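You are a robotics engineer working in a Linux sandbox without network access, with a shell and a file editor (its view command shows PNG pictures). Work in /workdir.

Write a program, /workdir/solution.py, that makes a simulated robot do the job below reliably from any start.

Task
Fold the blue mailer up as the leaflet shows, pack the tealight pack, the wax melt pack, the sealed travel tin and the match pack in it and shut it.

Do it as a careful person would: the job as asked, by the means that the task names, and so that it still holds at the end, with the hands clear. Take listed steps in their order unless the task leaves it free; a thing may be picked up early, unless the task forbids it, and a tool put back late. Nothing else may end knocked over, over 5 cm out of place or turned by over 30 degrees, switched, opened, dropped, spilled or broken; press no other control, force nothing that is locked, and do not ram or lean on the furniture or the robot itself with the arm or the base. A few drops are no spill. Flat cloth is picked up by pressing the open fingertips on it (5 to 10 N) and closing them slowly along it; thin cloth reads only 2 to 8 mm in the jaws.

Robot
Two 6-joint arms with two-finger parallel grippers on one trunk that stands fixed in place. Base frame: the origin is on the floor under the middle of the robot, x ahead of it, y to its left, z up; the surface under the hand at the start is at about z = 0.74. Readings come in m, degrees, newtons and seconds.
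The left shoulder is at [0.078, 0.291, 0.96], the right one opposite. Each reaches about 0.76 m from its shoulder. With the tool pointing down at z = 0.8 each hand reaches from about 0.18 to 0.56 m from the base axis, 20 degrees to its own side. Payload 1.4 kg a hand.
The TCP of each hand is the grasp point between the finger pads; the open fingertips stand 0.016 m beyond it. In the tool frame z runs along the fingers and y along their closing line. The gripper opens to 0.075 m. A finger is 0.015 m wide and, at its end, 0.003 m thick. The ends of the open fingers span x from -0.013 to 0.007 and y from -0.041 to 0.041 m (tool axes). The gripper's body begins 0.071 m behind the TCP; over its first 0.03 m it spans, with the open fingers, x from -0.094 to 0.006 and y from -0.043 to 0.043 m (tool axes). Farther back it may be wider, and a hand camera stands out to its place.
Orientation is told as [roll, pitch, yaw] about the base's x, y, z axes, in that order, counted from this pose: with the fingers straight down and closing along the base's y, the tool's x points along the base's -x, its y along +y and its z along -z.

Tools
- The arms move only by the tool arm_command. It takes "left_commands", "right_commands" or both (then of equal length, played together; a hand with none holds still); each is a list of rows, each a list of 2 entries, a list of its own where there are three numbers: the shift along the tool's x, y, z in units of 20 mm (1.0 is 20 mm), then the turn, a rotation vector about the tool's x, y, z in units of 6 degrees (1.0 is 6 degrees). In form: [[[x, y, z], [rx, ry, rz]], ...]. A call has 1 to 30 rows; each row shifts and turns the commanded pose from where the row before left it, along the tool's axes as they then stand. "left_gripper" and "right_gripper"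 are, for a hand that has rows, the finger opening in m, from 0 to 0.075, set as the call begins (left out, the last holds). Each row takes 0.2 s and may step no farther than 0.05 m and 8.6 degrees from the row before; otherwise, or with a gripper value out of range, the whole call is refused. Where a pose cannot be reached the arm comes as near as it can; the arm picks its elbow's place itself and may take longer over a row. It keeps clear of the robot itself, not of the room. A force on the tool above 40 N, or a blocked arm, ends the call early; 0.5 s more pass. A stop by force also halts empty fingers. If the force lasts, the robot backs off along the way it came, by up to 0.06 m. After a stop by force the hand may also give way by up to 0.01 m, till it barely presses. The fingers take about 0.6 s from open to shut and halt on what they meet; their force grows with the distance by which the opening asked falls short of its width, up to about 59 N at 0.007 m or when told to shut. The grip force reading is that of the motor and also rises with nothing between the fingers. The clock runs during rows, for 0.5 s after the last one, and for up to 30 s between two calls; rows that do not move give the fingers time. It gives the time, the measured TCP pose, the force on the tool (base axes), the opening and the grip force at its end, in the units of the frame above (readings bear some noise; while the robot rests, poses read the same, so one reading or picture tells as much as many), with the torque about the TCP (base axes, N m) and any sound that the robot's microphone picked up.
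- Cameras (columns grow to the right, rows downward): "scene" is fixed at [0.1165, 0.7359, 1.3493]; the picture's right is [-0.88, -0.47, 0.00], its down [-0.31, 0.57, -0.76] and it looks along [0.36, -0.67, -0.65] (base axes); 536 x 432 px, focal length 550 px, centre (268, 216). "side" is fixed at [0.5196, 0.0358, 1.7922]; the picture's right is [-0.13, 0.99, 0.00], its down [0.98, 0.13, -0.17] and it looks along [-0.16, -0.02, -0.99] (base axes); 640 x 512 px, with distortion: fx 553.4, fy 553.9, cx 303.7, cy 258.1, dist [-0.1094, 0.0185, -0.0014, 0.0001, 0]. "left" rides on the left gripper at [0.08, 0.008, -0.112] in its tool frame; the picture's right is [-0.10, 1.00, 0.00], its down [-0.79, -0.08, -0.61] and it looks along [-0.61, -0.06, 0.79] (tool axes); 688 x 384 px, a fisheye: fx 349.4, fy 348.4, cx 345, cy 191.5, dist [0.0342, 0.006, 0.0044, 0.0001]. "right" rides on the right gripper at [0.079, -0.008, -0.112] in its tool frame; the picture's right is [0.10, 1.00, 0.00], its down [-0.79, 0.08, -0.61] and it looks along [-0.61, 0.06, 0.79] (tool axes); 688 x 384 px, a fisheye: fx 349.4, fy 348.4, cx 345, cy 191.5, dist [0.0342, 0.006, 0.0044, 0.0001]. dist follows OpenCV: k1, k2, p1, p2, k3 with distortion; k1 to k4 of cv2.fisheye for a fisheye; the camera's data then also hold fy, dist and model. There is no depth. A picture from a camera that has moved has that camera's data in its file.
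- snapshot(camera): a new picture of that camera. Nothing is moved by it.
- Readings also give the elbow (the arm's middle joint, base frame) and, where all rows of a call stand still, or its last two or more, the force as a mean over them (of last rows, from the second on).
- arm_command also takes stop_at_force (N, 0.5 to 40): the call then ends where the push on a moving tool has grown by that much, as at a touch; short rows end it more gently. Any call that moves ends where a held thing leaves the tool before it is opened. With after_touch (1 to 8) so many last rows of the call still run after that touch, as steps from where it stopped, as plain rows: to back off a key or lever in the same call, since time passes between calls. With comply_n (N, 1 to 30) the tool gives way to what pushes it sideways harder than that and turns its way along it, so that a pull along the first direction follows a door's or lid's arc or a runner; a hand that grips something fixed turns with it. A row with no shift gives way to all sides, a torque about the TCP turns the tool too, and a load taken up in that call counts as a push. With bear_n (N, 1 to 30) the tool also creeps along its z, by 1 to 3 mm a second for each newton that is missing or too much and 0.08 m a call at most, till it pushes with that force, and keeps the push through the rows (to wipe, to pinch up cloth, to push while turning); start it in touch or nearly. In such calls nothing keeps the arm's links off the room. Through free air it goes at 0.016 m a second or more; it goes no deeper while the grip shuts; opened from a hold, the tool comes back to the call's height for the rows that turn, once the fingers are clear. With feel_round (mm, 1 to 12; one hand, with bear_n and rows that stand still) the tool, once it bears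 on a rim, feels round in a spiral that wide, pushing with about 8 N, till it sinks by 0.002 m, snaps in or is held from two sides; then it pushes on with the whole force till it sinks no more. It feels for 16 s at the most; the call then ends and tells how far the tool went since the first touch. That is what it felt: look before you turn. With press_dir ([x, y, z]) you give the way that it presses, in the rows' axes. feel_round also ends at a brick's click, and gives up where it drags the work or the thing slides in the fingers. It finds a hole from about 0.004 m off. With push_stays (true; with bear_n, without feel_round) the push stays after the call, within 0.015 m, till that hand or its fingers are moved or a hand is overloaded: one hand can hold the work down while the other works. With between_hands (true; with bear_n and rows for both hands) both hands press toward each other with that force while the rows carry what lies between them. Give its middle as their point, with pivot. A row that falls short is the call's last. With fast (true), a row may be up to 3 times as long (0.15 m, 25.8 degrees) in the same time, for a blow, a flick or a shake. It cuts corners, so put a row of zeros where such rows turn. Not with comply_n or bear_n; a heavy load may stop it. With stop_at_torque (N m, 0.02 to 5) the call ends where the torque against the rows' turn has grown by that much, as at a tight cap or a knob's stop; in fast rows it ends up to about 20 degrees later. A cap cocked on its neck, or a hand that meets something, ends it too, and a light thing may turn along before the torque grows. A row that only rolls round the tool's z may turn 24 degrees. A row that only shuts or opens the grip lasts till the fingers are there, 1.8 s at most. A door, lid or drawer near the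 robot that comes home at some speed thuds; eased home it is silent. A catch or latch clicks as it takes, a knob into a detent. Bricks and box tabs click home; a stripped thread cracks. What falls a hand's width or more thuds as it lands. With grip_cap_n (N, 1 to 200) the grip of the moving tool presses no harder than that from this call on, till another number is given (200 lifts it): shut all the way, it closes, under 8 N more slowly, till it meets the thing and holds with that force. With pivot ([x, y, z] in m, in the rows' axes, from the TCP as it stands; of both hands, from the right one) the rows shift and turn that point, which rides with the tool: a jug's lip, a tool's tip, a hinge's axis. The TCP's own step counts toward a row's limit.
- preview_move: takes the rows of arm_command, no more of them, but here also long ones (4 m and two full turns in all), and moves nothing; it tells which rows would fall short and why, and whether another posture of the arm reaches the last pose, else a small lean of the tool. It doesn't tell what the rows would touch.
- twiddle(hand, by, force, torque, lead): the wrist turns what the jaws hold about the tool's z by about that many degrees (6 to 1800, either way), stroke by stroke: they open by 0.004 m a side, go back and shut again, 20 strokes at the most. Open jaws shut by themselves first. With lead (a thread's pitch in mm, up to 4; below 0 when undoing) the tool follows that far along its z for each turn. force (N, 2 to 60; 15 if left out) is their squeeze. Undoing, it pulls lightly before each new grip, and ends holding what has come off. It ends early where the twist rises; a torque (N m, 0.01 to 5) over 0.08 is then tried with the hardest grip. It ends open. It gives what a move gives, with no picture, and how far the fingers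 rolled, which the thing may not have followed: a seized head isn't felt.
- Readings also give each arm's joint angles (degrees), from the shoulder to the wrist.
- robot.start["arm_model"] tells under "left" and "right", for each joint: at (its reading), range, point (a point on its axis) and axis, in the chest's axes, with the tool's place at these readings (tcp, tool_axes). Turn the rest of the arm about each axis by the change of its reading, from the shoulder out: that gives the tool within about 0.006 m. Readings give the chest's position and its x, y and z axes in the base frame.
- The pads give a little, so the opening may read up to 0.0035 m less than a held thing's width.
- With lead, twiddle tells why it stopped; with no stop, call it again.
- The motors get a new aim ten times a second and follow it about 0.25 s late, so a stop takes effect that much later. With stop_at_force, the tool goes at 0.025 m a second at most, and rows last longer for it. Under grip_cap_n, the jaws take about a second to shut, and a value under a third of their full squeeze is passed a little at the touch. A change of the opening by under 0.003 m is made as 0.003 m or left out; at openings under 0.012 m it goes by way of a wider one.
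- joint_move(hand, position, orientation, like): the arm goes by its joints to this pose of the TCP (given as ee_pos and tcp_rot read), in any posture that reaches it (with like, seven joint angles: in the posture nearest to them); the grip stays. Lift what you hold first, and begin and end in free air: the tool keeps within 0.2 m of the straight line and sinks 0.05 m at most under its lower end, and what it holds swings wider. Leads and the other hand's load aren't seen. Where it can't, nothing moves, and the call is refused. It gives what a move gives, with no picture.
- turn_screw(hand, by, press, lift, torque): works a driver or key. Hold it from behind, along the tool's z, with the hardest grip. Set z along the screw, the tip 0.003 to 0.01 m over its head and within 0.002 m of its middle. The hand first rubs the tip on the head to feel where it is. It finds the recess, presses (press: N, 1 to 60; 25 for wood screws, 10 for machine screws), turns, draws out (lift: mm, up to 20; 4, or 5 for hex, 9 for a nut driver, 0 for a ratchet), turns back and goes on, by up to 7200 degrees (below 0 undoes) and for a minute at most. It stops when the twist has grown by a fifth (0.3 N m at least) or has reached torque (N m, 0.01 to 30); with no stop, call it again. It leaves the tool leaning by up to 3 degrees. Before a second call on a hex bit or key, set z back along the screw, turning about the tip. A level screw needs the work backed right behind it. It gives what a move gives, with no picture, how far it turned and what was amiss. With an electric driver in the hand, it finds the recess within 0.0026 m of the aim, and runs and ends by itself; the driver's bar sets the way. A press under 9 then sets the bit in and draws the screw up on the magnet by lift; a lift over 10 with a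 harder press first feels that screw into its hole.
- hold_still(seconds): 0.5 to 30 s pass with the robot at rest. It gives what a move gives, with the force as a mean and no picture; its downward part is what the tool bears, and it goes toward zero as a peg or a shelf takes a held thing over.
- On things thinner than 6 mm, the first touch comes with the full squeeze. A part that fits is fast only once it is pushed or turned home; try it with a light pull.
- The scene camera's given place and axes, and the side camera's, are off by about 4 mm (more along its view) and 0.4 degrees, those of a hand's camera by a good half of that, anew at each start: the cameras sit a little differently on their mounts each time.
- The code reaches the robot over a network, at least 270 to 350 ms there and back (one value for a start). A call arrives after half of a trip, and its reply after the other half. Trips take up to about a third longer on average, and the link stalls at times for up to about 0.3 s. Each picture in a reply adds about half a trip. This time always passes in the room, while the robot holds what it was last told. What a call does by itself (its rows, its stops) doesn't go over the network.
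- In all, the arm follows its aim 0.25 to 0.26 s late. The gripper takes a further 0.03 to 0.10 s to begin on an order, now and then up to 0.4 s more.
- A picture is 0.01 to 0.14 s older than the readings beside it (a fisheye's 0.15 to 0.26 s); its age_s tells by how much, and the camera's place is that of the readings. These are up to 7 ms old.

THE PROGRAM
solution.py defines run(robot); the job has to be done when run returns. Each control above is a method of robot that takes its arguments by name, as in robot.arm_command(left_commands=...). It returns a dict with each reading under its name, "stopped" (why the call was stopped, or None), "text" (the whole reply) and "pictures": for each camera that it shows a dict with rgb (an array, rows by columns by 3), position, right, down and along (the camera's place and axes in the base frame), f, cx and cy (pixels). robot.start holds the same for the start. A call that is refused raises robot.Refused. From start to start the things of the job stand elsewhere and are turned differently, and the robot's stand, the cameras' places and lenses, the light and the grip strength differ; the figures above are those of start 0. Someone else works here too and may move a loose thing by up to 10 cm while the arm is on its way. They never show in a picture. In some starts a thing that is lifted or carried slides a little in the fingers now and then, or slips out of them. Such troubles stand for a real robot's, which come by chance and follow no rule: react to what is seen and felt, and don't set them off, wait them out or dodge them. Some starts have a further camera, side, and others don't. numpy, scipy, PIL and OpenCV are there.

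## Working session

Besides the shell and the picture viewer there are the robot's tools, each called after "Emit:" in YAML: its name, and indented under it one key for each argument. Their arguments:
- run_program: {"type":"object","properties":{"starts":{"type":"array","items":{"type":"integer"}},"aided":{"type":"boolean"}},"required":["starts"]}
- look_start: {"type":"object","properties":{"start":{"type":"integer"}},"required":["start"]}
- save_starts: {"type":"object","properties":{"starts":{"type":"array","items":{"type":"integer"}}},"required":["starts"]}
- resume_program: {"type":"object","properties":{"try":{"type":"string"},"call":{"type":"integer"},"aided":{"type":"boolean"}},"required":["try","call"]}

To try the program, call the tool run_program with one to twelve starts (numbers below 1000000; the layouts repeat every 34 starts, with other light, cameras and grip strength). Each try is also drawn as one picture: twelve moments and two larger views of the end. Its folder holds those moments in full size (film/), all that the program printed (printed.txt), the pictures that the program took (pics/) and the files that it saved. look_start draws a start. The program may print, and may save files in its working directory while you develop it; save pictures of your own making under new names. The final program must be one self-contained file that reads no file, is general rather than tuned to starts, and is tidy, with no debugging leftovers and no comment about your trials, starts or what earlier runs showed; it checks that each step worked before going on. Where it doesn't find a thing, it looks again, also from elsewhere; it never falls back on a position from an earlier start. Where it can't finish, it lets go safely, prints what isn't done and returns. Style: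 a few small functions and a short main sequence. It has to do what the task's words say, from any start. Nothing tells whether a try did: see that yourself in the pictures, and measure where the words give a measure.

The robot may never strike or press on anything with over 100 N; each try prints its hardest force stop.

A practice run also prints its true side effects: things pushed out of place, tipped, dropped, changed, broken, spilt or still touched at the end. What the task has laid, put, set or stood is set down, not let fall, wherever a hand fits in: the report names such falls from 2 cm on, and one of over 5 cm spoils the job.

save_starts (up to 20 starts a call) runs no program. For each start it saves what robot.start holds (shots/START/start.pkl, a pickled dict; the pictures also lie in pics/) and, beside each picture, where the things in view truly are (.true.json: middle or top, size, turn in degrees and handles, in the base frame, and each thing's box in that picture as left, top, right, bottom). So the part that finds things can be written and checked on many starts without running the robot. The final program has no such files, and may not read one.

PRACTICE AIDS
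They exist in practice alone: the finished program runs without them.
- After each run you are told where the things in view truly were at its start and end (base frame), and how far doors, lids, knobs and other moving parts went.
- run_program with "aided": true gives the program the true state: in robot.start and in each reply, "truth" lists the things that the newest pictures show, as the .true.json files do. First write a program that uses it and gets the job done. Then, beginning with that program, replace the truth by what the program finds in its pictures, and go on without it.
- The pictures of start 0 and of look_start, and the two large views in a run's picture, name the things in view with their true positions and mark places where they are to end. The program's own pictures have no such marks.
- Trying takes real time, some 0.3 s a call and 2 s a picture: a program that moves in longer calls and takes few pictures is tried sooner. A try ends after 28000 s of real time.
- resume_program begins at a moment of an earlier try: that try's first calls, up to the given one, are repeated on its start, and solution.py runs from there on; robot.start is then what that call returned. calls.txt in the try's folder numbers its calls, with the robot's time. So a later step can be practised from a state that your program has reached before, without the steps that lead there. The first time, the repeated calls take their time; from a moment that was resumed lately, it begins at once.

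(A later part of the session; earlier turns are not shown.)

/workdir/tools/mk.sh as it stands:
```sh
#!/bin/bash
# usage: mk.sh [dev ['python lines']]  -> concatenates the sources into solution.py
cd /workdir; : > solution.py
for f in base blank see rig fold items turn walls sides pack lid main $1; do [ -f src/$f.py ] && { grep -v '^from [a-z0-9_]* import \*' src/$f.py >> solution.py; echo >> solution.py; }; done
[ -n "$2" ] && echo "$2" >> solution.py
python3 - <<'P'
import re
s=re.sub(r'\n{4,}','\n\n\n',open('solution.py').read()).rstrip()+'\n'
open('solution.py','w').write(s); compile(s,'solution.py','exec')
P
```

```bash
cd /workdir; sed -n 1440,1920p solution.py
```

```text
def hand_over(job, worker):
    """Sets one hand to work, while the other holds the mailer down by its front wall."""
    if job.holding and job.worker == worker:
        return
    if job.holding:
        job.let_go(70, grip=40)
    job.sides(worker)
    stand_by(job, worker)
    job.pinch(*GRASP)
    job.bear(10)


def back_ear_arc(job, knots, leans):
    return Arc(job, 'bear', (134, 74, -5), lambda a: aim(*(np.interp(a, knots, lean) for lean in leans)), back=np.clip(job.angle('back'), 74, 86))


def fetch_back_ear(job):
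    """Brings a back ear round to the front, with the hand laid low so that it keeps off the lid's wing."""
    arc = back_ear_arc(job, (-50, 10, 80), ((0, -10, -15), (53, 54, 54), (-20, -24, -30)))
    job.work([arc.spot(-50, shift=shift) for shift in ((45, 14, 35), (0, 10, 0))], grip=0, **TRAVEL)
    job.sweep(arc, -50, 108, 1.2, stride=60)
    job.work([arc.spot(a) for a in (80, 50)] + [arc.spot(35, shift=(55, 0, 45))])


def fold_ear(job, ear):
    if ear == 'fear':
        arc, start, end = Arc(job, ear, (132, -72, -5), aim(90, 32, 0)), -25, 158
    else:
        fetch_back_ear(job)
        arc, start, end = back_ear_arc(job, (35, 70, 110), ((105, 100, 92), (43, 38, 35), (-30, -28, -20))), 28, 170
    job.work([arc.spot(start, shift=(50, 0, 45)), arc.spot(start)], grip=0, **TRAVEL)
    job.sweep(arc, start, 145, 1.2, stride=60)
    job.work([arc.spot(end, 2.5)], step=0.008)
    job.rig.pause(2.5)
    job.work([arc.spot(a) for a in (120, 90, 60)] + [arc.spot(60, shift=(45, 0, 50))], step=0.02)
    job.expect(42, **{ear: 85})
    job.doubt(6 if ear == 'bear' else 0, 'back')
    job.look()


def fold_ears(job):
    face_robot(job)
    for worker in (job.worker, job.helper):
        for ear, least in (('bear', 85), ('fear', 65)):
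            for _ in range(2):
                if job.belief.angles()[ear + worker] < least:
                    hand_over(job, worker)
                    fold_ear(job, ear)
            if job.belief.angles()[ear + worker] < least - 10:
                raise Failed('an ear does not stay in')


def by_wing(job, point, pad, push=0.0):
    return job.spot(point, turn(X, -10) @ aim(92, 56, 0), pad, -push * Y)


def right_back(job):
    """Stands the back wall upright, with a finger behind the lid's wing."""
    astride = job.on_panel('wing', (98, 165, 0))[1] + 35
    upright = job.on_panel('wing', (98, 140, -1), back=92)[1]
    job.work([by_wing(job, (x, astride, 80), -37.5) for x in (150, 98)], grip=75, **TRAVEL)
    job.work([by_wing(job, (98, 78, 80), -37.5), by_wing(job, (98, upright, 80), -37.5, 1.5)], step=0.008, wait=4)
    job.work([by_wing(job, (x, 85, 80), -37.5) for x in (98, 160)], step=0.015)
    job.expect(4, back=86)
    job.doubt(4, 'lid')
    job.look()


def ease_wing(job):
    """Pushes the lid back by its wing till that is out of the side flap's way."""
    spare = 3 * job.rig.mishaps
    for y in (64, 76) if job.latched else (58,):
        if job.on_panel('wing', (108, 171, 2.5))[1] < 55 + spare:
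            job.work([by_wing(job, (x, front, 112), 37.5) for x, front in ((165, 25), (108, 25), (108, 45))], grip=75, step=0.015)
            job.work([by_wing(job, (108, y + spare, 112), 37.5)], step=0.005, wait=3)
            job.work([by_wing(job, (x, 25, 112), 37.5) for x in (108, 165)], step=0.015)
            job.expect(3, back=89 if job.latched else 88)
            job.doubt(6 * len(job.latched), 'lid')
            job.look()


def side_spot(job, x, z, lean, pad=0, force=(0, 0)):
    return job.spot((x, -15, z), aim(0, lean, np.interp(lean, (0, 30, 45), (-28, -25, 0))), pad, (force[0], 0, force[1]))


def roll_side(job):
    """Lifts a side flap from below, and rolls it over the ears between the open jaws."""
    def under(outer, roll, reach, lean, pad, force):
        return side_spot(job, *job.on_panel('inner', (reach, 0, -2), outer=outer, top=roll, inner=roll)[::2], lean, pad, force)
    job.work([side_spot(job, 265, 50, 45)], grip=0, **TRAVEL)
    job.heel(12)
    job.rig.move(**{job.worker: [side_spot(job, x, 10, 45) for x in (240, 185)]})
    job.bear(16)
    job.work([under(20, 4, 192, 45, 0, (-2, 1.5)), under(40, 7, 192, 45, 0, (-2, 1.5))], step=0.015)
    job.expect(8, outer=40, top=8, inner=7)
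    job.look(0.005)
    stages = (55, 10, 194, 42, (-2, 1)), (80, 14, 194, 35, (-2, 0)), (90, 25, 192, 30, (-2, -1)), (90, 37, 190, 28, (-1, -2))
    way = [under(*stage, 23, force) for *stage, force in stages]
    job.work(way, grip=46, step=0.015)
    job.expect(8, outer=85, top=30, inner=30)
    if job.lag(way[-1]) > 24:
        raise Failed('a side flap does not roll over')


def raise_side(job):
    """Stands a side flap up again that has been rolled and has sprung back."""
    job.expect(8, top=42, inner=66)
    job.work([side_spot(job, 200, 90, 40, -31), side_spot(job, 160, 33, 40, -31)], grip=62, **TRAVEL)
    job.work([side_spot(job, *stage, -31, (-2, 0)) for stage in ((146, 32, 37), (124, 35, 33), (108, 42, 31), (96, 44, 30))], step=0.012)


def curl_side(job):
    """Takes the inner wall down inside the ears with one finger."""
    if apart(job.rig.hands[job.helper].true(), job.holding[0])[0] > 0.011:
        job.look(0.01)
    job.work([side_spot(job, *stage, 23, (0, -3)) for stage in ((55, 63, 28), (53, 50, 15), (52, 38, 5), (52, 30, 0))], grip=46, step=0.008)
    job.expect(8, outer=90, top=68, inner=100)
    job.rolled.add(job.worker)


def latch_side(job):
    """Squeezes the double wall shut and pushes it down till its tabs click into the base. Tells whether they did."""
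    clicks = job.rig.clicks
    job.work([side_spot(job, 79, 24, 0, 0, (0, -2))], grip=32, step=0.004)
    job.work([side_spot(job, 80, 14, 0, 0, (0, -4))], step=0.006)
    if job.lag(side_spot(job, 80, 14, 0)) > 20:
        raise Failed('the jaws do not get down over a side wall')
    job.work([side_spot(job, 88, 12, 0)], grip=0, wait=4)
    for opening, down in ((7, 18), (8, 18), (8, 22), (9, 22), (6, 26)):
        if job.rig.clicks < clicks + 2:
            job.work([side_spot(job, 90, 14, 0)], grip=14, wait=1)
            job.work([side_spot(job, 90, 14, 0)], grip=opening, wait=2)
            job.work([side_spot(job, 90, 12, 0, 0, (0, -down))], step=0.008, wait=1)
            job.work([side_spot(job, 90, 12, 0)], step=0.008)
    job.work([side_spot(job, 90, 12, 0)], grip=35, wait=2)
    job.work([side_spot(job, 90, 80, 0), side_spot(job, 120, 110, 10)])
    return job.rig.clicks >= clicks + 2


def fold_sides(job):
    for worker in (job.worker, job.helper):
        if worker in job.latched:
            continue
        hand_over(job, worker)
        if not job.latched:
            carry(job, FACING)
            job.bear(10)
            job.look()
            right_back(job)
        if job.angle('outer') < 72 or job.angle('top') + job.angle('inner') < 150:
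            ease_wing(job)
            raise_side(job) if worker in job.rolled else roll_side(job)
            curl_side(job)
        else:
            job.work([side_spot(job, 75, z, 0) for z in (90, 45)], grip=46, step=0.015)
        if not latch_side(job):
            raise Failed('a side wall does not click home')
        job.latched.add(worker)
        job.expect(1, outer=90, top=80, inner=99, fear=90, bear=90, front=90, back=89)
        job.look()
    if job.holding:
        carry(job, NEARER)
        job.let_go(70, grip=40)
        job.look()


BERTHS = {'tealight pack': (31, 30, -15), 'wax melt pack': (33, -19, 4), TIN: (44, 28, -15), 'match pack': (42, -25, 4)}
ENTRY = aim(90, 0, -20)


def in_mailer(job, name):
    """Whether the hand's camera shows the item's colour on the mailer's floor."""
    pic = job.rig.view(NAME[SIDE[name]])[1](job.belief.x)
    floor = np.array([(x, y, 15) for x in range(-76, 77, 4) for y in range(-52, 57, 4)]) / 1000
    return sample(item_mask(pic['rgb'], name), project(pic, apply(job.belief.place(), floor))[None]).sum() > 20


def gate(job, height):
    return job.spot((175, -35, height), aim(90, 0, -12))


def lower_into_mailer(job, name):
    """Lowers the held item near the middle with the hand leant away from the lid, then takes it to its berth."""
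    x, y, lean = BERTHS[name]
    for _ in range(3):
        job.work([job.spot((x - 14, y * 0.4, 85), ENTRY)])
        job.look(0.006, (NAME[job.worker], 'scene'))
        job.work([job.spot((x - 14, y * 0.4, 36), ENTRY)], step=0.012)
        if job.feel(job.worker)[0][2] < 46:
            floor = 6 + ITEMS[name][1] / 2 * np.sin(np.radians(abs(lean)))
            job.work([job.spot((x, y, floor + 22), aim(90, 0, lean))], step=0.008)
            berth = job.spot((x, y, floor), aim(90, 0, lean))[0]
            set_down(job, name, berth)
            ease_grip(job, name, berth)
            job.work([job.spot((x, y, floor + 22), aim(90, 0, lean)), job.spot((x, y * 0.4, 45), ENTRY), job.spot((x, y * 0.4, 85), ENTRY)], step=0.012)
            return
        x -= 8
    raise Failed('the %s catches on a wall' % name)


def pack_item(job, name):
    if pick(job, name, upright=True) is None:
        put_aside(job, name, work_space(job))
        return False
    job.work([raised(job.rig.hands[job.worker].true(), 40)])
    job.fly({job.worker: gate(job, 45)[0]})
    job.work([gate(job, 85)])
    if holds(job, name):
        lower_into_mailer(job, name)
    job.rig.send({}, grip={job.worker: 75}, wait=2, grip_cap_n=200)
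    done = in_mailer(job, name)
    job.work([gate(job, 85)], **TRAVEL)
    if not done:
        seek_items(job, [name])
    return done


def pack_items(job):
    face_robot(job)
    for name in ITEMS:
        job.sides(SIDE[name])
        for _ in range(4):
            if name not in job.packed:
                job.park(job.helper)
                if pack_item(job, name):
                    job.packed.add(name)
                    job.items[name] = job.belief.get('place')
        if name not in job.packed:
            raise Failed('the %s does not get into the mailer' % name)
    job.park()
    job.look(0.008)


SIDE_ON = 70


def at_lid(job, lid=0, back=0, press=0):
    """A hand that takes the lid and its flat wing from the side."""
    tilt = turn(X, lid)
    axes = tilt @ aim(-90, -SIDE_ON, 0)
    return job.spot(job.on_panel('lid', (-67, 150, 1), lid=lid) - back * axes[:, 2], axes, force=-press * tilt @ Z)


def at_tuck(job, lid, tuck, aside=0):
    """A hand that takes the tuck flap by its edge."""
    return job.spot(job.on_panel('tuck', (20 + aside, 255 + aside / 6, 1), lid=lid, tuck=tuck), turn(X, lid + tuck) @ aim(90, 30, 0))


def check_pinch(job, side, what):
    if not 1.2 < job.rig.hands[side].opening() < 4:
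        raise Failed('the %s is not between the fingers' % what)


def clamp_lid(job):
    job.help([at_lid(job, job.angle('lid'), 85)], grip=50, **TRAVEL)
    job.look(0.008)
    job.help([at_lid(job, job.angle('lid'))])
    job.expect(lid=0)
    job.holding, job.braced = at_lid(job), True
    job.help([job.holding], grip=0, wait=3)
    check_pinch(job, job.helper, 'lid')
    job.bear(7)


def fold_wing(job):
    """Sweeps a wing round and squeezes it onto the lid, till it stays folded."""
    arc = Arc(job, 'wing', (118, 164, -2), aim(90, SIDE_ON, 0), pad=31)
    for _ in range(3):
        if job.worker in job.folded:
            return
        start = np.clip(job.angle('wing'), 0, 90) - 38
        job.work([arc.spot(start, shift=(60, -10, 5))], grip=62, **TRAVEL)
        job.look()
        job.work([arc.spot(start), arc.spot(start + 18)])
        job.sweep(arc, start + 23, 130, 3.5)
        job.work([job.spot(arc.at(132) * (1, 0, 1) + (0, 57, 0), arc.axes)], grip=0, wait=3)
        squeezed = 3.7 < job.rig.hands[job.worker].opening() < 12
        job.work([arc.spot(135)], grip=62, wait=1)
        job.work([arc.spot(a) for a in (116, 97, 78)] + [arc.spot(78, shift=-70 * arc.axes[:, 2])], step=0.015)
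        job.expect(8, wing=90) if squeezed else job.expect(30, wing=10)
        job.look()
        if squeezed and job.angle('wing') > 75:
            job.folded.add(job.worker)
    if job.worker not in job.folded:
        raise Failed('a wing of the lid does not stay folded')


def take_tuck(job):
    job.doubt(15, 'tuck')
    job.work([job.spot((200, 20, 190), aim(90, 50, 0)), at_tuck(job, job.angle('lid'), job.angle('tuck'), 90)], grip=56, **TRAVEL)
    job.look()
    spot = at_tuck(job, job.angle('lid'), job.angle('tuck'))
    job.work([spot], step=0.015)
    job.work([spot], grip=0, wait=3)
    check_pinch(job, job.worker, 'tuck flap')


def twist_tuck(job):
    """Turns the pinched tuck flap forward, while the clamped lid leans back to spare the wrist."""
    def go(*ends):
        stages = np.linspace(*ends, 6)[1:]
        job.rig.move(**{job.worker: [at_tuck(job, *s) for s in stages], job.helper: [at_lid(job, s[0], press=5) for s in stages]}, step=0.01)
    go((0, job.angle('tuck')), (-26, 104))
    job.rig.pause(5)
    if job.lag(at_tuck(job, -26, 104)) > 20:
        raise Failed('the tuck flap does not fold')
    go((-26, 104), (0, 58))
    job.expect(3, lid=0, tuck=58)
    job.folded.add('tuck')


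def change_hands(job):
    """The hand on the tuck flap holds the mailer from now on."""
    clamp, hold = job.holding, at_tuck(job, job.angle('lid'), job.angle('tuck'))
    job.holding = None
    job.sides(job.helper)
    if clamp:
        job.work([clamp[0]], grip=62, wait=2)
        job.work([clamp[0] @ pose(-0.085 * Z)])
    job.holding, job.braced = hold, True
    job.bear(7)


def let_tuck_go(job):
    T, job.holding, job.braced = job.holding[0], None, False
    job.help([T], step=0.012)
    job.help([T], grip=36, wait=2)
    job.help([T @ pose(-0.07 * Z), job.spot((-200, -40, 170), aim(-60, -30, 0))], deg=8)
    job.doubt(8, 'tuck')


def fold_flaps(job):
    """Folds one wing and the tuck flap while the other, flat wing is held; then that wing, while the tuck flap is held."""
    face_robot(job)
    job.sides('R')
    if 'tuck' not in job.folded:
        clamp_lid(job)
        fold_wing(job)
    take_tuck(job)
    if 'tuck' not in job.folded:
        twist_tuck(job)
    change_hands(job)
    fold_wing(job)
    let_tuck_go(job)


def steady(job):
    """Lays the helping hand's closed fingers across a side wall's ridge, and presses the mailer down by it. Gives their way off."""
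    point, axes = np.array([-80, -51, 60.0]), aim(0, -SIDE_ON, 0)
    job.doubt(6, 'lid', 'tuck')
    job.hover(point + (-45, 0, 30), axes, 0)
    job.holding = job.spot(point, axes, force=-7 * Z)
    job.help([job.spot(point + (-8, 0, 10), axes), job.holding], step=0.012)
    job.look(0.002)
    return [job.spot(point + way, axes) for way in ((0, 0, 3), (-25, 0, 8), (-90, 0, 30))]


def open_lid(job):
    """Swings a lid that hangs half shut right back, with the open jaws astride its tuck flap."""
    lid, aside = job.angle('lid'), (70, -15, 20)
    arc = Arc(job, 'lid', (56, 264, 1), lambda a: turn(Z, -20) @ turn(X, 0.8 * a - 16) @ aim(0, 64, 0), 'tuck')
    job.work([arc.spot(lid, shift=aside)], grip=34, **TRAVEL)
    job.work([arc.spot(a) for a in np.linspace(lid, -35, 7)], step=0.012, wait=8)
    job.work([arc.spot(-15), arc.spot(0), arc.spot(0, shift=aside)])
    job.expect(15, lid=5)
    job.doubt(8, 'tuck')
    job.look(0.002)


def wedge(job, lid, tuck, opening, inward=0.0, closing=0.0, deeper=0.0):
    """Open jaws astride the crease between the lid and its tuck flap, pushing toward the lid's hinge and round it."""
    tilt = turn(X, max(0, lid + tuck / 2 - 90))
    front = job.on_panel('tuck', (0, 268, -1), lid=lid, tuck=tuck) - deeper * tilt @ Z
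    return job.spot(front, tilt @ aim(90, 35, 0), (4, opening / 2), turn(X, lid) @ (0, -closing, -inward))


def felt_lid(job):
    """The angles of the lid and its tuck flap, from where the fingertips stand on them."""
    half = job.rig.hands[job.worker].opening() / 2
    lid = Arc(job, 'lid', (0, 195, -1), None, pad=(4, -half)).felt(50)[0]
    return lid, Arc(job, 'tuck', (0, 268, -1), None, pad=(4, half), lid=lid).felt(115)[0]


def on_lid(job, lid, down=0.0, above=0.0, opening=64, tilt=0):
    """The back finger on the lid's top."""
    return job.spot(job.on_panel('lid', (0, 195, -1), lid=lid) + above * Z, turn(X, tilt) @ aim(90, 35, 0), (4, -opening / 2), -down * Z)


def bring_lid_down(job):
    """Folds the tuck flap under between the open jaws, and leads it in behind the front wall."""
    job.work([job.spot((190, -20, 190), aim(90, 40, 0))], grip=45, **TRAVEL)
    way_off = steady(job)
    if job.angle('lid') > 20:
        open_lid(job)
    lid, tuck = job.angle('lid'), job.angle('tuck')
    job.work([job.spot((150, 30, 235), aim(90, 45, 0)), wedge(job, lid, tuck, 45, deeper=-28)], grip=45, **TRAVEL)
    job.work([wedge(job, lid, tuck, 45, deeper=-10), wedge(job, lid, tuck, 45, 1), wedge(job, max(lid + 5, 3), 85, 45, 4),
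              wedge(job, max(lid + 8, 15), 108, 45, 5)], step=0.008)
    closing, deeper = 0.3, 0.0
    for goal in (20, 24, 28, 31, 34, 39, 45, 52, 58, 64, 69, 72):
        if goal > 50 and job.holding:
            job.holding = None
            job.help(way_off, step=0.015)
        opening, fold = (45, 113) if goal < 30 else (40, 120)
        inward = np.interp(goal, (35, 52), (4.5 + 0.3 * deeper, 2 + 0.1 * deeper))
        job.work([wedge(job, goal, fold, opening, inward, closing, deeper)], grip=opening, step=0.005)
        lid, tuck = felt_lid(job)
        closing = np.clip(closing + 0.09 * (goal - lid), -2, 4)
        deeper = np.clip(deeper + 0.35 * (fold - tuck), -6, 12)
    job.work([on_lid(job, lid, 4, 0, 40, tilt) for lid, tilt in ((73, 36), (76, 18), (78, 0))], step=0.006)


def press_lid(job):
    """Presses the lid home with one finger. Tells whether it went all the way down."""
    job.work([on_lid(job, 78, 4)], grip=64, step=0.008)
    lid = felt_lid(job)[0]
    if lid > 62:
        job.work([on_lid(job, 90, 4), on_lid(job, 90, 12)], step=0.008, wait=10)
        lid = felt_lid(job)[0]
    job.work([on_lid(job, a) for a in np.linspace(lid, min(lid, 60), 3)] + [on_lid(job, min(lid, 60), above=80)], step=0.008)
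    return lid > 84


def shut_lid(job):
    job.sides('L')
    if job.angle('lid') < 72:
        bring_lid_down(job)
    else:
        job.fly({job.worker: job.spot((0, -45, 150), aim(90, 35, 0))[0]}, 64)
    down = press_lid(job)
    job.expect(25, lid=70)
    job.expect(15, tuck=80, wingL=90, wingR=90)
    job.park()
    views = job.look(0.015, ('left', 'right', *job.rig.fixed))
    shut = frames_of(job.belief.place(), dict(job.belief.angles(), back=90, lid=90, tuck=90, wingL=90, wingR=90))
    if not down or job.angle('lid') < 84 or sum(overhang(view(job.belief.x), shut) for _, view in views[:2]) > 0.025:
        raise Failed('the lid does not stay shut')


STEPS = survey, lay_out, raise_back, raise_front, fold_ears, fold_sides, pack_items, fold_flaps, shut_lid


def regain(job, before):
    """After a mishap: finds the mailer anew, with the folds in doubt that were being worked on."""
    job.expect(0.05, base=0)
    for name, angle in list(job.belief.angles().items())[1:]:
        job.belief.loosen(name, 25 if abs(angle - before[name]) > 4 and name[-1] not in job.latched else 3)
    job.doubt(0 if job.latched else 6, 'back', 'lid')
    job.look(0.015, ('left', 'right', *job.rig.fixed))


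def attempt(job, step, tries=4):
    """Does a step, and begins it anew where it has failed."""
    before = job.belief.angles()
    for k in range(tries):
        job.rig.mishaps = k
        try:
            if k and job.room:
                regain(job, before)
            return step(job)
        except (Failed, job.rig.robot.Refused):
            with suppress(Failed):
                put_back(job)
            job.withdraw()
            if k == tries - 1:
                raise


def run(robot):
    job = Job(Rig(robot))
    for k, step in enumerate(STEPS):
        try:
            attempt(job, step)
        except (Failed, robot.Refused) as why:
            print('Stopped: %s. Not done: %s.' % (why, ', '.join(s.__name__.replace('_', ' ') for s in STEPS[k:])))
            return
```

```bash
cd /workdir; tools/mk.sh; grep -c "DEV\|truth" solution.py; rm -rf old/src_075; cp -r src old/src_075; cp solution.py old/solution_075.py
```

```text
0
```

Emit:
run_program:
  starts: [56,57,58,59,60,61,62,63,64,65,66,67]
  aided: false

```text
start 56: the program ran to its end; ended at 858 s after 461 calls; force stops 0; side effects: none; picture: runs/075_start56/film.png
truly, at the start (base frame, m): blue mailer middle [0.482, -0.111, 0.741], turned 40.0 degrees; tealight pack middle [0.39, 0.343, 0.749], turned -53.0 degrees; blue mailer inside top [0.479, -0.108, 0.743], turned 40.0 degrees; wax melt pack middle [0.536, 0.276, 0.749], turned 137.0 degrees; sealed travel tin middle [0.385, -0.356, 0.75], turned -143.0 degrees; match pack middle [0.662, -0.305, 0.748], turned 161.0 degrees; blue mailer left outer wall middle [0.388, -0.19, 0.741], turned to -0.0 degrees (shut 90.0, open 0.0); blue mailer tuck flap middle [0.316, 0.085, 0.741], turned to -0.0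 degrees (shut 90.0, open 0.0); blue mailer left wall top middle [0.364, -0.211, 0.741], turned to 0.0 degrees (shut 90.0, open 0.0); blue mailer left inner wall middle [0.339, -0.232, 0.741], turned to 0.0 degrees (shut 90.0, open 0.0); blue mailer left back ear middle [0.337, -0.12, 0.741], turned to 0.0 degrees (shut 90.0, open 0.0); blue mailer left front ear middle [0.449, -0.252, 0.741], turned to -0.0 degrees (shut 90.0, open 0.0); blue mailer lid middle [0.369, 0.022, 0.741], turned to -0.0 degrees (shut 90.0, open 0.0); blue mailer right lid wing middle [0.447, 0.09, 0.741], turned to 0.0 degrees (shut 90.0, open 0.0); blue mailer back wall middle [0.425, -0.044, 0.741], turned to -0.0 degrees (shut 90.0, open 0.0); blue mailer left lid wing middle [0.289, -0.044, 0.741], turned to 0.0 degrees (shut 90.0, open 0.0)
truly, at the end (base frame, m): blue votive cup middle [0.39, -0.51, 0.766], turned -90.0 degrees; blue mailer left wall top middle [0.415, 0.093, 0.8], turned to 80.1 degrees (shut 90.0, open 0.0); blue mailer right wall top middle [0.425, -0.087, 0.8], turned to 83.1 degrees (shut 90.0, open 0.0); blue mailer left outer wall middle [0.415, 0.097, 0.771], turned to 89.6 degrees (shut 90.0, open 0.0); blue mailer right outer wall middle [0.425, -0.09, 0.771], turned to 89.6 degrees (shut 90.0, open 0.0); blue mailer left inner wall middle [0.415, 0.09, 0.772], turned to 99.1 degrees (shut 90.0, open 0.0); blue mailer right inner wall middle [0.425, -0.083, 0.772], turned to 96.1 degrees (shut 90.0, open 0.0); blue mailer right lid wing middle [0.425, -0.078, 0.776], turned to 92.6 degrees (shut 90.0, open 0.0); white votive cup middle [0.49, -0.51, 0.766], turned -90.0 degrees; green votive cup middle [0.39, -0.61, 0.766], turned -90.0 degrees; blue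 mailer front wall middle [0.361, 0.0, 0.77], turned to 89.2 degrees (shut 90.0, open 0.0); blue mailer tuck flap middle [0.364, 0.0, 0.769], turned to 88.4 degrees (shut 90.0, open 0.0); blue mailer lid middle [0.42, 0.003, 0.797], turned to 91.1 degrees (shut 90.0, open 0.0); red votive cup middle [0.49, -0.61, 0.766], turned -90.0 degrees; blue mailer back wall middle [0.478, 0.007, 0.771], turned to 91.2 degrees (shut 90.0, open 0.0)
truly, parts that move: blue mailer left outer wall turns from 90 (shut) to 0 (open) degrees: -0 at the start, -0 to 90.6 on the way, 89.6 at the end; blue mailer tuck flap turns from 90 (shut) to 0 (open) degrees: -0 at the start, -0 to 125.8 on the way, 88.4 at the end; blue mailer left wall top turns from 90 (shut) to 0 (open) degrees: 0 at the start, 0 to 98.6 on the way, 80.1 at the end; blue mailer left inner wall turns from 90 (shut) to 0 (open) degrees: 0 at the start, 0 to 110.9 on the way, 99.1 at the end; blue mailer left back ear turns from 90 (shut) to 0 (open) degrees: 0 at the start, -32.5 to 172 on the way, 89.5 at the end; blue mailer left front ear turns from 90 (shut) to 0 (open) degrees: -0 at the start, -29.8 to 166.4 on the way, 89.5 at the end; blue mailer lid turns from 90 (shut) to 0 (open) degrees: -0 at the start, -11.4 to 91.1 on the way, 91.1 at the end; blue mailer right lid wing turns from 90 (shut) to 0 (open) degrees: 0 at the start, 0 to 172 on the way, 92.6 at the end

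start 57: the program ran to its end; ended at 865 s after 472 calls; force stops 0; side effects: none; picture: runs/075_start57/film.png
truly, at the start (base frame, m): blue mailer middle [0.432, -0.011, 0.741], turned -21.0 degrees; tealight pack middle [0.401, 0.392, 0.749], turned -154.0 degrees; blue mailer inside top [0.434, -0.007, 0.743], turned -21.0 degrees; wax melt pack middle [0.31, 0.29, 0.749], turned -103.0 degrees; sealed travel tin middle [0.303, -0.325, 0.75], turned -39.0 degrees; match pack middle [0.367, -0.197, 0.748], turned -7.0 degrees; blue mailer left lid wing middle [0.397, 0.19, 0.741], turned to 0.0 degrees (shut 90.0, open 0.0); blue mailer left back ear middle [0.354, 0.111, 0.741], turned to 0.0 degrees (shut 90.0, open 0.0); blue mailer lid middle [0.494, 0.153, 0.741], turned to -0.0 degrees (shut 90.0, open 0.0); blue mailer left outer wall middle [0.317, 0.032, 0.741], turned to -0.0 degrees (shut 90.0, open 0.0); blue mailer back wall middle [0.463, 0.072, 0.741], turned to -0.0 degrees (shut 90.0, open 0.0); blue mailer left wall top middle [0.287, 0.044, 0.741], turned to 0.0 degrees (shut 90.0, open 0.0); blue mailer left front ear middle [0.293, -0.051, 0.741], turned to -0.0 degrees (shut 90.0, open 0.0); blue mailer left inner wall middle [0.257, 0.055, 0.741], turned to 0.0 degrees (shut 90.0, open 0.0); blue mailer tuck flap middle [0.523, 0.23, 0.741], turned to -0.0 degrees (shut 90.0, open 0.0); blue mailer front wall middle [0.401, -0.093, 0.741], turned to 0.0 degrees (shut 90.0, open 0.0)
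truly, at the end (base frame, m): blue votive cup middle [0.34, -0.51, 0.766], turned -90.0 degrees; blue mailer left wall top middle [0.395, 0.097, 0.8], turned to 80.2 degrees (shut 90.0, open 0.0); white votive cup middle [0.44, -0.51, 0.766], turned -90.0 degrees; blue mailer left outer wall middle [0.395, 0.1, 0.771], turned to 89.6 degrees (shut 90.0, open 0.0); blue mailer right wall top middle [0.406, -0.083, 0.8], turned to 80.5 degrees (shut 90.0, open 0.0); blue mailer left inner wall middle [0.395, 0.093, 0.772], turned to 99.0 degrees (shut 90.0, open 0.0); blue mailer right outer wall middle [0.406, -0.086, 0.771], turned to 89.6 degrees (shut 90.0, open 0.0); blue mailer right inner wall middle [0.406, -0.079, 0.772], turned to 98.7 degrees (shut 90.0, open 0.0); green votive cup middle [0.34, -0.61, 0.766], turned -90.0 degrees; red votive cup middle [0.44, -0.61, 0.766], turned -90.0 degrees; blue mailer front wall middle [0.341, 0.003, 0.77], turned to 89.2 degrees (shut 90.0, open 0.0); blue mailer lid middle [0.401, 0.007, 0.797], turned to 91.1 degrees (shut 90.0, open 0.0); blue mailer back wall middle [0.459, 0.01, 0.771], turned to 91.2 degrees (shut 90.0, open 0.0)
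truly, parts that move: blue mailer left lid wing turns from 90 (shut) to 0 (open) degrees: 0 at the start, -0.8 to 172 on the way, 92.5 at the end; blue mailer left back ear turns from 90 (shut) to 0 (open) degrees: 0 at the start, -44.7 to 169.6 on the way, 89.5 at the end; blue mailer lid turns from 90 (shut) to 0 (open) degrees: -0 at the start, -15.1 to 91.1 on the way, 91.1 at the end; blue mailer left outer wall turns from 90 (shut) to 0 (open) degrees: -0 at the start, -0 to 90.6 on the way, 89.6 at the end; blue mailer back wall turns from 90 (shut) to 0 (open) degrees: -0 at the start, -0 to 151 on the way, 91.2 at the end; blue mailer left wall top turns from 90 (shut) to 0 (open) degrees: 0 at the start, 0 to 98.9 on the way, 80.2 at the end; blue mailer left front ear turns from 90 (shut) to 0 (open) degrees: -0 at the start, -28.5 to 166.3 on the way, 89.5 at the end; blue mailer left inner wall turns from 90 (shut) to 0 (open) degrees: 0 at the start, 0 to 108.2 on the way, 99 at the end

start 58: the program ran to its end; ended at 899 s after 497 calls; force stops 0; side effects: none; picture: runs/075_start58/film.png
truly, at the start (base frame, m): blue mailer middle [0.361, 0.126, 0.741], turned -79.0 degrees; tealight pack middle [0.409, 0.443, 0.749], turned 90.0 degrees; blue mailer inside top [0.365, 0.127, 0.743], turned -79.0 degrees; wax melt pack middle [0.562, 0.382, 0.749], turned -36.0 degrees; sealed travel tin middle [0.437, -0.213, 0.75], turned -43.0 degrees; match pack middle [0.517, -0.064, 0.748], turned -24.0 degrees; blue votive cup middle [0.39, -0.41, 0.766], turned -90.0 degrees; green votive cup middle [0.39, -0.51, 0.766], turned -90.0 degrees; white votive cup middle [0.49, -0.41, 0.766], turned -90.0 degrees; red votive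 cup middle [0.49, -0.51, 0.766], turned -90.0 degrees; blue mailer left inner wall middle [0.325, 0.309, 0.741], turned to 0.0 degrees (shut 90.0, open 0.0); blue mailer left wall top middle [0.332, 0.278, 0.741], turned to 0.0 degrees (shut 90.0, open 0.0); blue mailer left outer wall middle [0.338, 0.247, 0.741], turned to -0.0 degrees (shut 90.0, open 0.0); blue mailer left front ear middle [0.254, 0.224, 0.741], turned to -0.0 degrees (shut 90.0, open 0.0); blue mailer right inner wall middle [0.397, -0.057, 0.741], turned to 0.0 degrees (shut 90.0, open 0.0); blue mailer left back ear middle [0.424, 0.257, 0.741], turned to 0.0 degrees (shut 90.0, open 0.0)
truly, at the end (base frame, m): blue votive cup middle [0.39, -0.41, 0.766], turned -90.0 degrees; green votive cup middle [0.39, -0.51, 0.766], turned -90.0 degrees; white votive cup middle [0.49, -0.41, 0.766], turned -90.0 degrees; blue mailer left wall top middle [0.403, 0.097, 0.8], turned to 79.9 degrees (shut 90.0, open 0.0); blue mailer right wall top middle [0.408, -0.083, 0.8], turned to 81.2 degrees (shut 90.0, open 0.0); blue mailer left outer wall middle [0.403, 0.101, 0.771], turned to 89.6 degrees (shut 90.0, open 0.0); blue mailer left inner wall middle [0.403, 0.094, 0.772], turned to 99.3 degrees (shut 90.0, open 0.0); blue mailer left lid wing middle [0.403, 0.089, 0.776], turned to 91.7 degrees (shut 90.0, open 0.0); blue mailer right outer wall middle [0.408, -0.086, 0.771], turned to 89.6 degrees (shut 90.0, open 0.0); blue mailer right inner wall middle [0.408, -0.079, 0.772], turned to 98.0 degrees (shut 90.0, open 0.0); blue mailer right lid wing middle [0.408, -0.074, 0.776], turned to 91.5 degrees (shut 90.0, open 0.0); red votive cup middle [0.49, -0.51, 0.766], turned -90.0 degrees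; blue mailer front wall middle [0.346, 0.006, 0.77], turned to 89.2 degrees (shut 90.0, open 0.0); blue mailer lid middle [0.406, 0.007, 0.797], turned to 91.1 degrees (shut 90.0, open 0.0); blue mailer back wall middle [0.464, 0.009, 0.771], turned to 91.2 degrees (shut 90.0, open 0.0)
truly, parts that move: blue mailer left inner wall turns from 90 (shut) to 0 (open) degrees: 0 at the start, 0 to 110.5 on the way, 99.3 at the end; blue mailer left wall top turns from 90 (shut) to 0 (open) degrees: 0 at the start, 0 to 99 on the way, 79.9 at the end; blue mailer left outer wall turns from 90 (shut) to 0 (open) degrees: -0 at the start, -0 to 90.6 on the way, 89.6 at the end; blue mailer left front ear turns from 90 (shut) to 0 (open) degrees: -0 at the start, -27.6 to 166.3 on the way, 89.5 at the end; blue mailer right inner wall turns from 90 (shut) to 0 (open) degrees: 0 at the start, 0 to 111.8 on the way, 98 at the end; blue mailer left back ear turns from 90 (shut) to 0 (open) degrees: 0 at the start, -44.4 to 170.6 on the way, 89.5 at the end; blue mailer front wall turns from 90 (shut) to 0 (open) degrees: 0 at the start, 0 to 146.6 on the way, 89.2 at the end; blue mailer left lid wing turns from 90 (shut) to 0 (open) degrees: 0 at the start, -1.4 to 172 on the way, 91.7 at the end

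start 59: the program ran to its end; ended at 905 s after 505 calls; force stops 0; side effects: none; picture: runs/075_start59/film.png
truly, at the start (base frame, m): blue mailer middle [0.457, 0.11, 0.741], turned -88.0 degrees; tealight pack middle [0.566, 0.312, 0.749], turned 149.0 degrees; blue mailer inside top [0.461, 0.11, 0.743], turned -88.0 degrees; wax melt pack middle [0.371, 0.403, 0.749], turned 166.0 degrees; sealed travel tin middle [0.634, -0.186, 0.75], turned -155.0 degrees; match pack middle [0.487, -0.231, 0.748], turned -86.0 degrees; blue mailer left front ear middle [0.366, 0.223, 0.741], turned to -0.0 degrees (shut 90.0, open 0.0); blue mailer right front ear middle [0.375, -0.009, 0.741], turned to -0.0 degrees (shut 90.0, open 0.0); blue mailer right inner wall middle [0.464, -0.077, 0.741], turned to 0.0 degrees (shut 90.0, open 0.0); blue mailer right wall top middle [0.463, -0.045, 0.741], turned to 0.0 degrees (shut 90.0, open 0.0); blue mailer left wall top middle [0.452, 0.265, 0.741], turned to 0.0 degrees (shut 90.0, open 0.0); blue mailer left outer wall middle [0.453, 0.232, 0.741], turned to -0.0 degrees (shut 90.0, open 0.0); blue mailer right outer wall middle [0.461, -0.012, 0.741], turned to -0.0 degrees (shut 90.0, open 0.0); blue mailer left inner wall middle [0.451, 0.297, 0.741], turned to 0.0 degrees (shut 90.0, open 0.0); blue mailer front wall middle [0.369, 0.107, 0.741], turned to 0.0 degrees (shut 90.0, open 0.0); blue mailer left back ear middle [0.54, 0.229, 0.741], turned to 0.0 degrees (shut 90.0, open 0.0)
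truly, at the end (base frame, m): blue votive cup middle [0.44, -0.46, 0.766], turned -90.0 degrees; blue mailer left wall top middle [0.409, 0.098, 0.8], turned to 80.3 degrees (shut 90.0, open 0.0); blue mailer left outer wall middle [0.409, 0.101, 0.771], turned to 89.6 degrees (shut 90.0, open 0.0); blue mailer right wall top middle [0.419, -0.082, 0.8], turned to 81.2 degrees (shut 90.0, open 0.0); blue mailer left inner wall middle [0.409, 0.094, 0.772], turned to 98.9 degrees (shut 90.0, open 0.0); blue mailer right outer wall middle [0.419, -0.086, 0.771], turned to 89.6 degrees (shut 90.0, open 0.0); blue mailer right inner wall middle [0.418, -0.078, 0.772], turned to 98.0 degrees (shut 90.0, open 0.0); blue mailer right lid wing middle [0.418, -0.073, 0.776], turned to 91.9 degrees (shut 90.0, open 0.0); green votive cup middle [0.44, -0.56, 0.766], turned -90.0 degrees; white votive cup middle [0.54, -0.46, 0.766], turned -90.0 degrees; blue mailer front wall middle [0.355, 0.005, 0.77], turned to 89.1 degrees (shut 90.0, open 0.0); blue mailer tuck flap middle [0.358, 0.005, 0.769], turned to 88.6 degrees (shut 90.0, open 0.0); blue mailer lid middle [0.414, 0.008, 0.797], turned to 91.0 degrees (shut 90.0, open 0.0); red votive cup middle [0.54, -0.56, 0.766], turned -90.0 degrees; blue mailer back wall middle [0.472, 0.011, 0.771], turned to 91.3 degrees (shut 90.0, open 0.0)
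truly, parts that move: blue mailer left front ear turns from 90 (shut) to 0 (open) degrees: -0 at the start, -24.4 to 166.2 on the way, 89.5 at the end; blue mailer right front ear turns from 90 (shut) to 0 (open) degrees: -0 at the start, -24.4 to 166.4 on the way, 89.5 at the end; blue mailer right inner wall turns from 90 (shut) to 0 (open) degrees: 0 at the start, 0 to 110.8 on the way, 98 at the end; blue mailer right wall top turns from 90 (shut) to 0 (open) degrees: 0 at the start, 0 to 99 on the way, 81.2 at the end; blue mailer left wall top turns from 90 (shut) to 0 (open) degrees: 0 at the start, 0 to 98.3 on the way, 80.3 at the end; blue mailer left outer wall turns from 90 (shut) to 0 (open) degrees: -0 at the start, -0 to 90.6 on the way, 89.6 at the end; blue mailer right outer wall turns from 90 (shut) to 0 (open) degrees: -0 at the start, -0 to 90.6 on the way, 89.6 at the end; blue mailer left inner wall turns from 90 (shut) to 0 (open) degrees: 0 at the start, 0 to 111.8 on the way, 98.9 at the end

start 60: the program ran to its end; ended at 941 s after 507 calls; force stops 0; side effects: none; picture: runs/075_start60/film.png
truly, at the start (base frame, m): blue mailer middle [0.469, -0.128, 0.741], turned -142.0 degrees; tealight pack middle [0.427, 0.141, 0.749], turned -77.0 degrees; blue mailer inside top [0.471, -0.131, 0.743], turned -142.0 degrees; wax melt pack middle [0.62, 0.143, 0.749], turned -128.0 degrees; sealed travel tin middle [0.395, -0.505, 0.75], turned -86.0 degrees; match pack middle [0.541, -0.435, 0.748], turned -177.0 degrees; blue mailer right front ear middle [0.324, -0.13, 0.741], turned to -0.0 degrees (shut 90.0, open 0.0); blue mailer front wall middle [0.415, -0.059, 0.741], turned to 0.0 degrees (shut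 90.0, open 0.0); blue mailer left front ear middle [0.508, 0.012, 0.741], turned to -0.0 degrees (shut 90.0, open 0.0); blue mailer right outer wall middle [0.372, -0.203, 0.741], turned to -0.0 degrees (shut 90.0, open 0.0); blue mailer right wall top middle [0.346, -0.223, 0.741], turned to 0.0 degrees (shut 90.0, open 0.0); blue votive cup middle [0.44, -0.61, 0.766], turned -90.0 degrees; blue mailer right inner wall middle [0.321, -0.242, 0.741], turned to 0.0 degrees (shut 90.0, open 0.0); blue mailer left outer wall middle [0.566, -0.053, 0.741], turned to -0.0 degrees (shut 90.0, open 0.0); green votive cup middle [0.44, -0.71, 0.766], turned -90.0 degrees; blue mailer left wall top middle [0.591, -0.033, 0.741], turned to 0.0 degrees (shut 90.0, open 0.0)
truly, at the end (base frame, m): blue mailer left wall top middle [0.412, 0.106, 0.8], turned to 80.6 degrees (shut 90.0, open 0.0); blue mailer right wall top middle [0.407, -0.075, 0.8], turned to 81.0 degrees (shut 90.0, open 0.0); blue mailer left outer wall middle [0.412, 0.109, 0.771], turned to 89.6 degrees (shut 90.0, open 0.0); blue mailer left inner wall middle [0.412, 0.102, 0.772], turned to 98.6 degrees (shut 90.0, open 0.0); blue mailer right outer wall middle [0.407, -0.078, 0.771], turned to 89.6 degrees (shut 90.0, open 0.0); blue mailer right inner wall middle [0.407, -0.071, 0.772], turned to 98.2 degrees (shut 90.0, open 0.0); blue mailer right lid wing middle [0.407, -0.066, 0.776], turned to 91.4 degrees (shut 90.0, open 0.0); blue mailer front wall middle [0.35, 0.017, 0.77], turned to 89.2 degrees (shut 90.0, open 0.0); blue mailer tuck flap middle [0.353, 0.017, 0.769], turned to 88.5 degrees (shut 90.0, open 0.0); blue votive cup middle [0.44, -0.61, 0.766], turned -90.0 degrees; blue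 mailer lid middle [0.409, 0.016, 0.797], turned to 91.0 degrees (shut 90.0, open 0.0); blue mailer back wall middle [0.468, 0.014, 0.771], turned to 91.3 degrees (shut 90.0, open 0.0); white votive cup middle [0.54, -0.61, 0.766], turned -90.0 degrees; green votive cup middle [0.44, -0.71, 0.766], turned -90.0 degrees
truly, parts that move: blue mailer right front ear turns from 90 (shut) to 0 (open) degrees: -0 at the start, -20.8 to 166.1 on the way, 89.5 at the end; blue mailer front wall turns from 90 (shut) to 0 (open) degrees: 0 at the start, 0 to 144.3 on the way, 89.2 at the end; blue mailer left front ear turns from 90 (shut) to 0 (open) degrees: -0 at the start, -20.8 to 165.8 on the way, 89.5 at the end; blue mailer right outer wall turns from 90 (shut) to 0 (open) degrees: -0 at the start, -0 to 90.6 on the way, 89.6 at the end; blue mailer right wall top turns from 90 (shut) to 0 (open) degrees: 0 at the start, 0 to 98.6 on the way, 81 at the end; blue mailer right inner wall turns from 90 (shut) to 0 (open) degrees: 0 at the start, 0 to 111.9 on the way, 98.2 at the end; blue mailer left outer wall turns from 90 (shut) to 0 (open) degrees: -0 at the start, -0 to 90.6 on the way, 89.6 at the end; blue mailer left wall top turns from 90 (shut) to 0 (open) degrees: 0 at the start, 0 to 99.1 on the way, 80.6 at the end

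start 61: the program ran to its end; ended at 975 s after 534 calls; force stops 0; side effects: none; picture: runs/075_start61/film.png
truly, at the start (base frame, m): blue mailer middle [0.465, -0.037, 0.741], turned -107.0 degrees; tealight pack middle [0.529, 0.236, 0.749], turned -172.0 degrees; blue mailer inside top [0.469, -0.038, 0.743], turned -107.0 degrees; wax melt pack middle [0.635, 0.189, 0.749], turned -111.0 degrees; sealed travel tin middle [0.582, -0.395, 0.75], turned -132.0 degrees; match pack middle [0.583, -0.275, 0.748], turned -89.0 degrees; blue mailer left front ear middle [0.417, 0.099, 0.741], turned to -0.0 degrees (shut 90.0, open 0.0); blue mailer front wall middle [0.382, -0.011, 0.741], turned to 0.0 degrees (shut 90.0, open 0.0); blue mailer left outer wall middle [0.502, 0.08, 0.741], turned to -0.0 degrees (shut 90.0, open 0.0); blue mailer right front ear middle [0.348, -0.122, 0.741], turned to -0.0 degrees (shut 90.0, open 0.0); blue mailer left wall top middle [0.512, 0.111, 0.741], turned to 0.0 degrees (shut 90.0, open 0.0); blue mailer left inner wall middle [0.521, 0.141, 0.741], turned to 0.0 degrees (shut 90.0, open 0.0); blue mailer right outer wall middle [0.429, -0.154, 0.741], turned to -0.0 degrees (shut 90.0, open 0.0); blue mailer left back ear middle [0.583, 0.048, 0.741], turned to 0.0 degrees (shut 90.0, open 0.0); blue votive cup middle [0.49, -0.56, 0.766], turned -90.0 degrees; blue mailer back wall middle [0.549, -0.064, 0.741], turned to -0.0 degrees (shut 90.0, open 0.0)
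truly, at the end (base frame, m): blue mailer left wall top middle [0.406, 0.093, 0.8], turned to 80.4 degrees (shut 90.0, open 0.0); blue mailer right wall top middle [0.412, -0.088, 0.8], turned to 80.5 degrees (shut 90.0, open 0.0); blue mailer left outer wall middle [0.406, 0.096, 0.771], turned to 89.6 degrees (shut 90.0, open 0.0); blue mailer left inner wall middle [0.407, 0.089, 0.772], turned to 98.8 degrees (shut 90.0, open 0.0); blue mailer right outer wall middle [0.412, -0.091, 0.771], turned to 89.6 degrees (shut 90.0, open 0.0); blue mailer right inner wall middle [0.412, -0.084, 0.772], turned to 98.7 degrees (shut 90.0, open 0.0); blue mailer right lid wing middle [0.412, -0.079, 0.776], turned to 91.7 degrees (shut 90.0, open 0.0); blue votive cup middle [0.49, -0.56, 0.766], turned -90.0 degrees; blue mailer front wall middle [0.35, 0.001, 0.77], turned to 89.1 degrees (shut 90.0, open 0.0); blue mailer tuck flap middle [0.353, 0.001, 0.769], turned to 88.6 degrees (shut 90.0, open 0.0); blue mailer lid middle [0.41, 0.003, 0.797], turned to 91.0 degrees (shut 90.0, open 0.0); blue mailer back wall middle [0.468, 0.004, 0.771], turned to 91.3 degrees (shut 90.0, open 0.0); white votive cup middle [0.59, -0.56, 0.766], turned -90.0 degrees; green votive cup middle [0.49, -0.66, 0.766], turned -90.0 degrees
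truly, parts that move: blue mailer left front ear turns from 90 (shut) to 0 (open) degrees: -0 at the start, -28.6 to 166.9 on the way, 89.5 at the end; blue mailer front wall turns from 90 (shut) to 0 (open) degrees: 0 at the start, 0 to 147.3 on the way, 89.1 at the end; blue mailer left outer wall turns from 90 (shut) to 0 (open) degrees: -0 at the start, -0 to 90.6 on the way, 89.6 at the end; blue mailer right front ear turns from 90 (shut) to 0 (open) degrees: -0 at the start, -28.6 to 165.9 on the way, 89.5 at the end; blue mailer left wall top turns from 90 (shut) to 0 (open) degrees: 0 at the start, 0 to 99.1 on the way, 80.4 at the end; blue mailer left inner wall turns from 90 (shut) to 0 (open) degrees: 0 at the start, 0 to 110.9 on the way, 98.8 at the end; blue mailer right outer wall turns from 90 (shut) to 0 (open) degrees: -0 at the start, -0.5 to 90.6 on the way, 89.6 at the end; blue mailer left back ear turns from 90 (shut) to 0 (open) degrees: 0 at the start, -49.8 to 172 on the way, 89.5 at the end

start 62: the program ran to its end; ended at 915 s after 499 calls; force stops 0; side effects: none; picture: runs/075_start62/film.png
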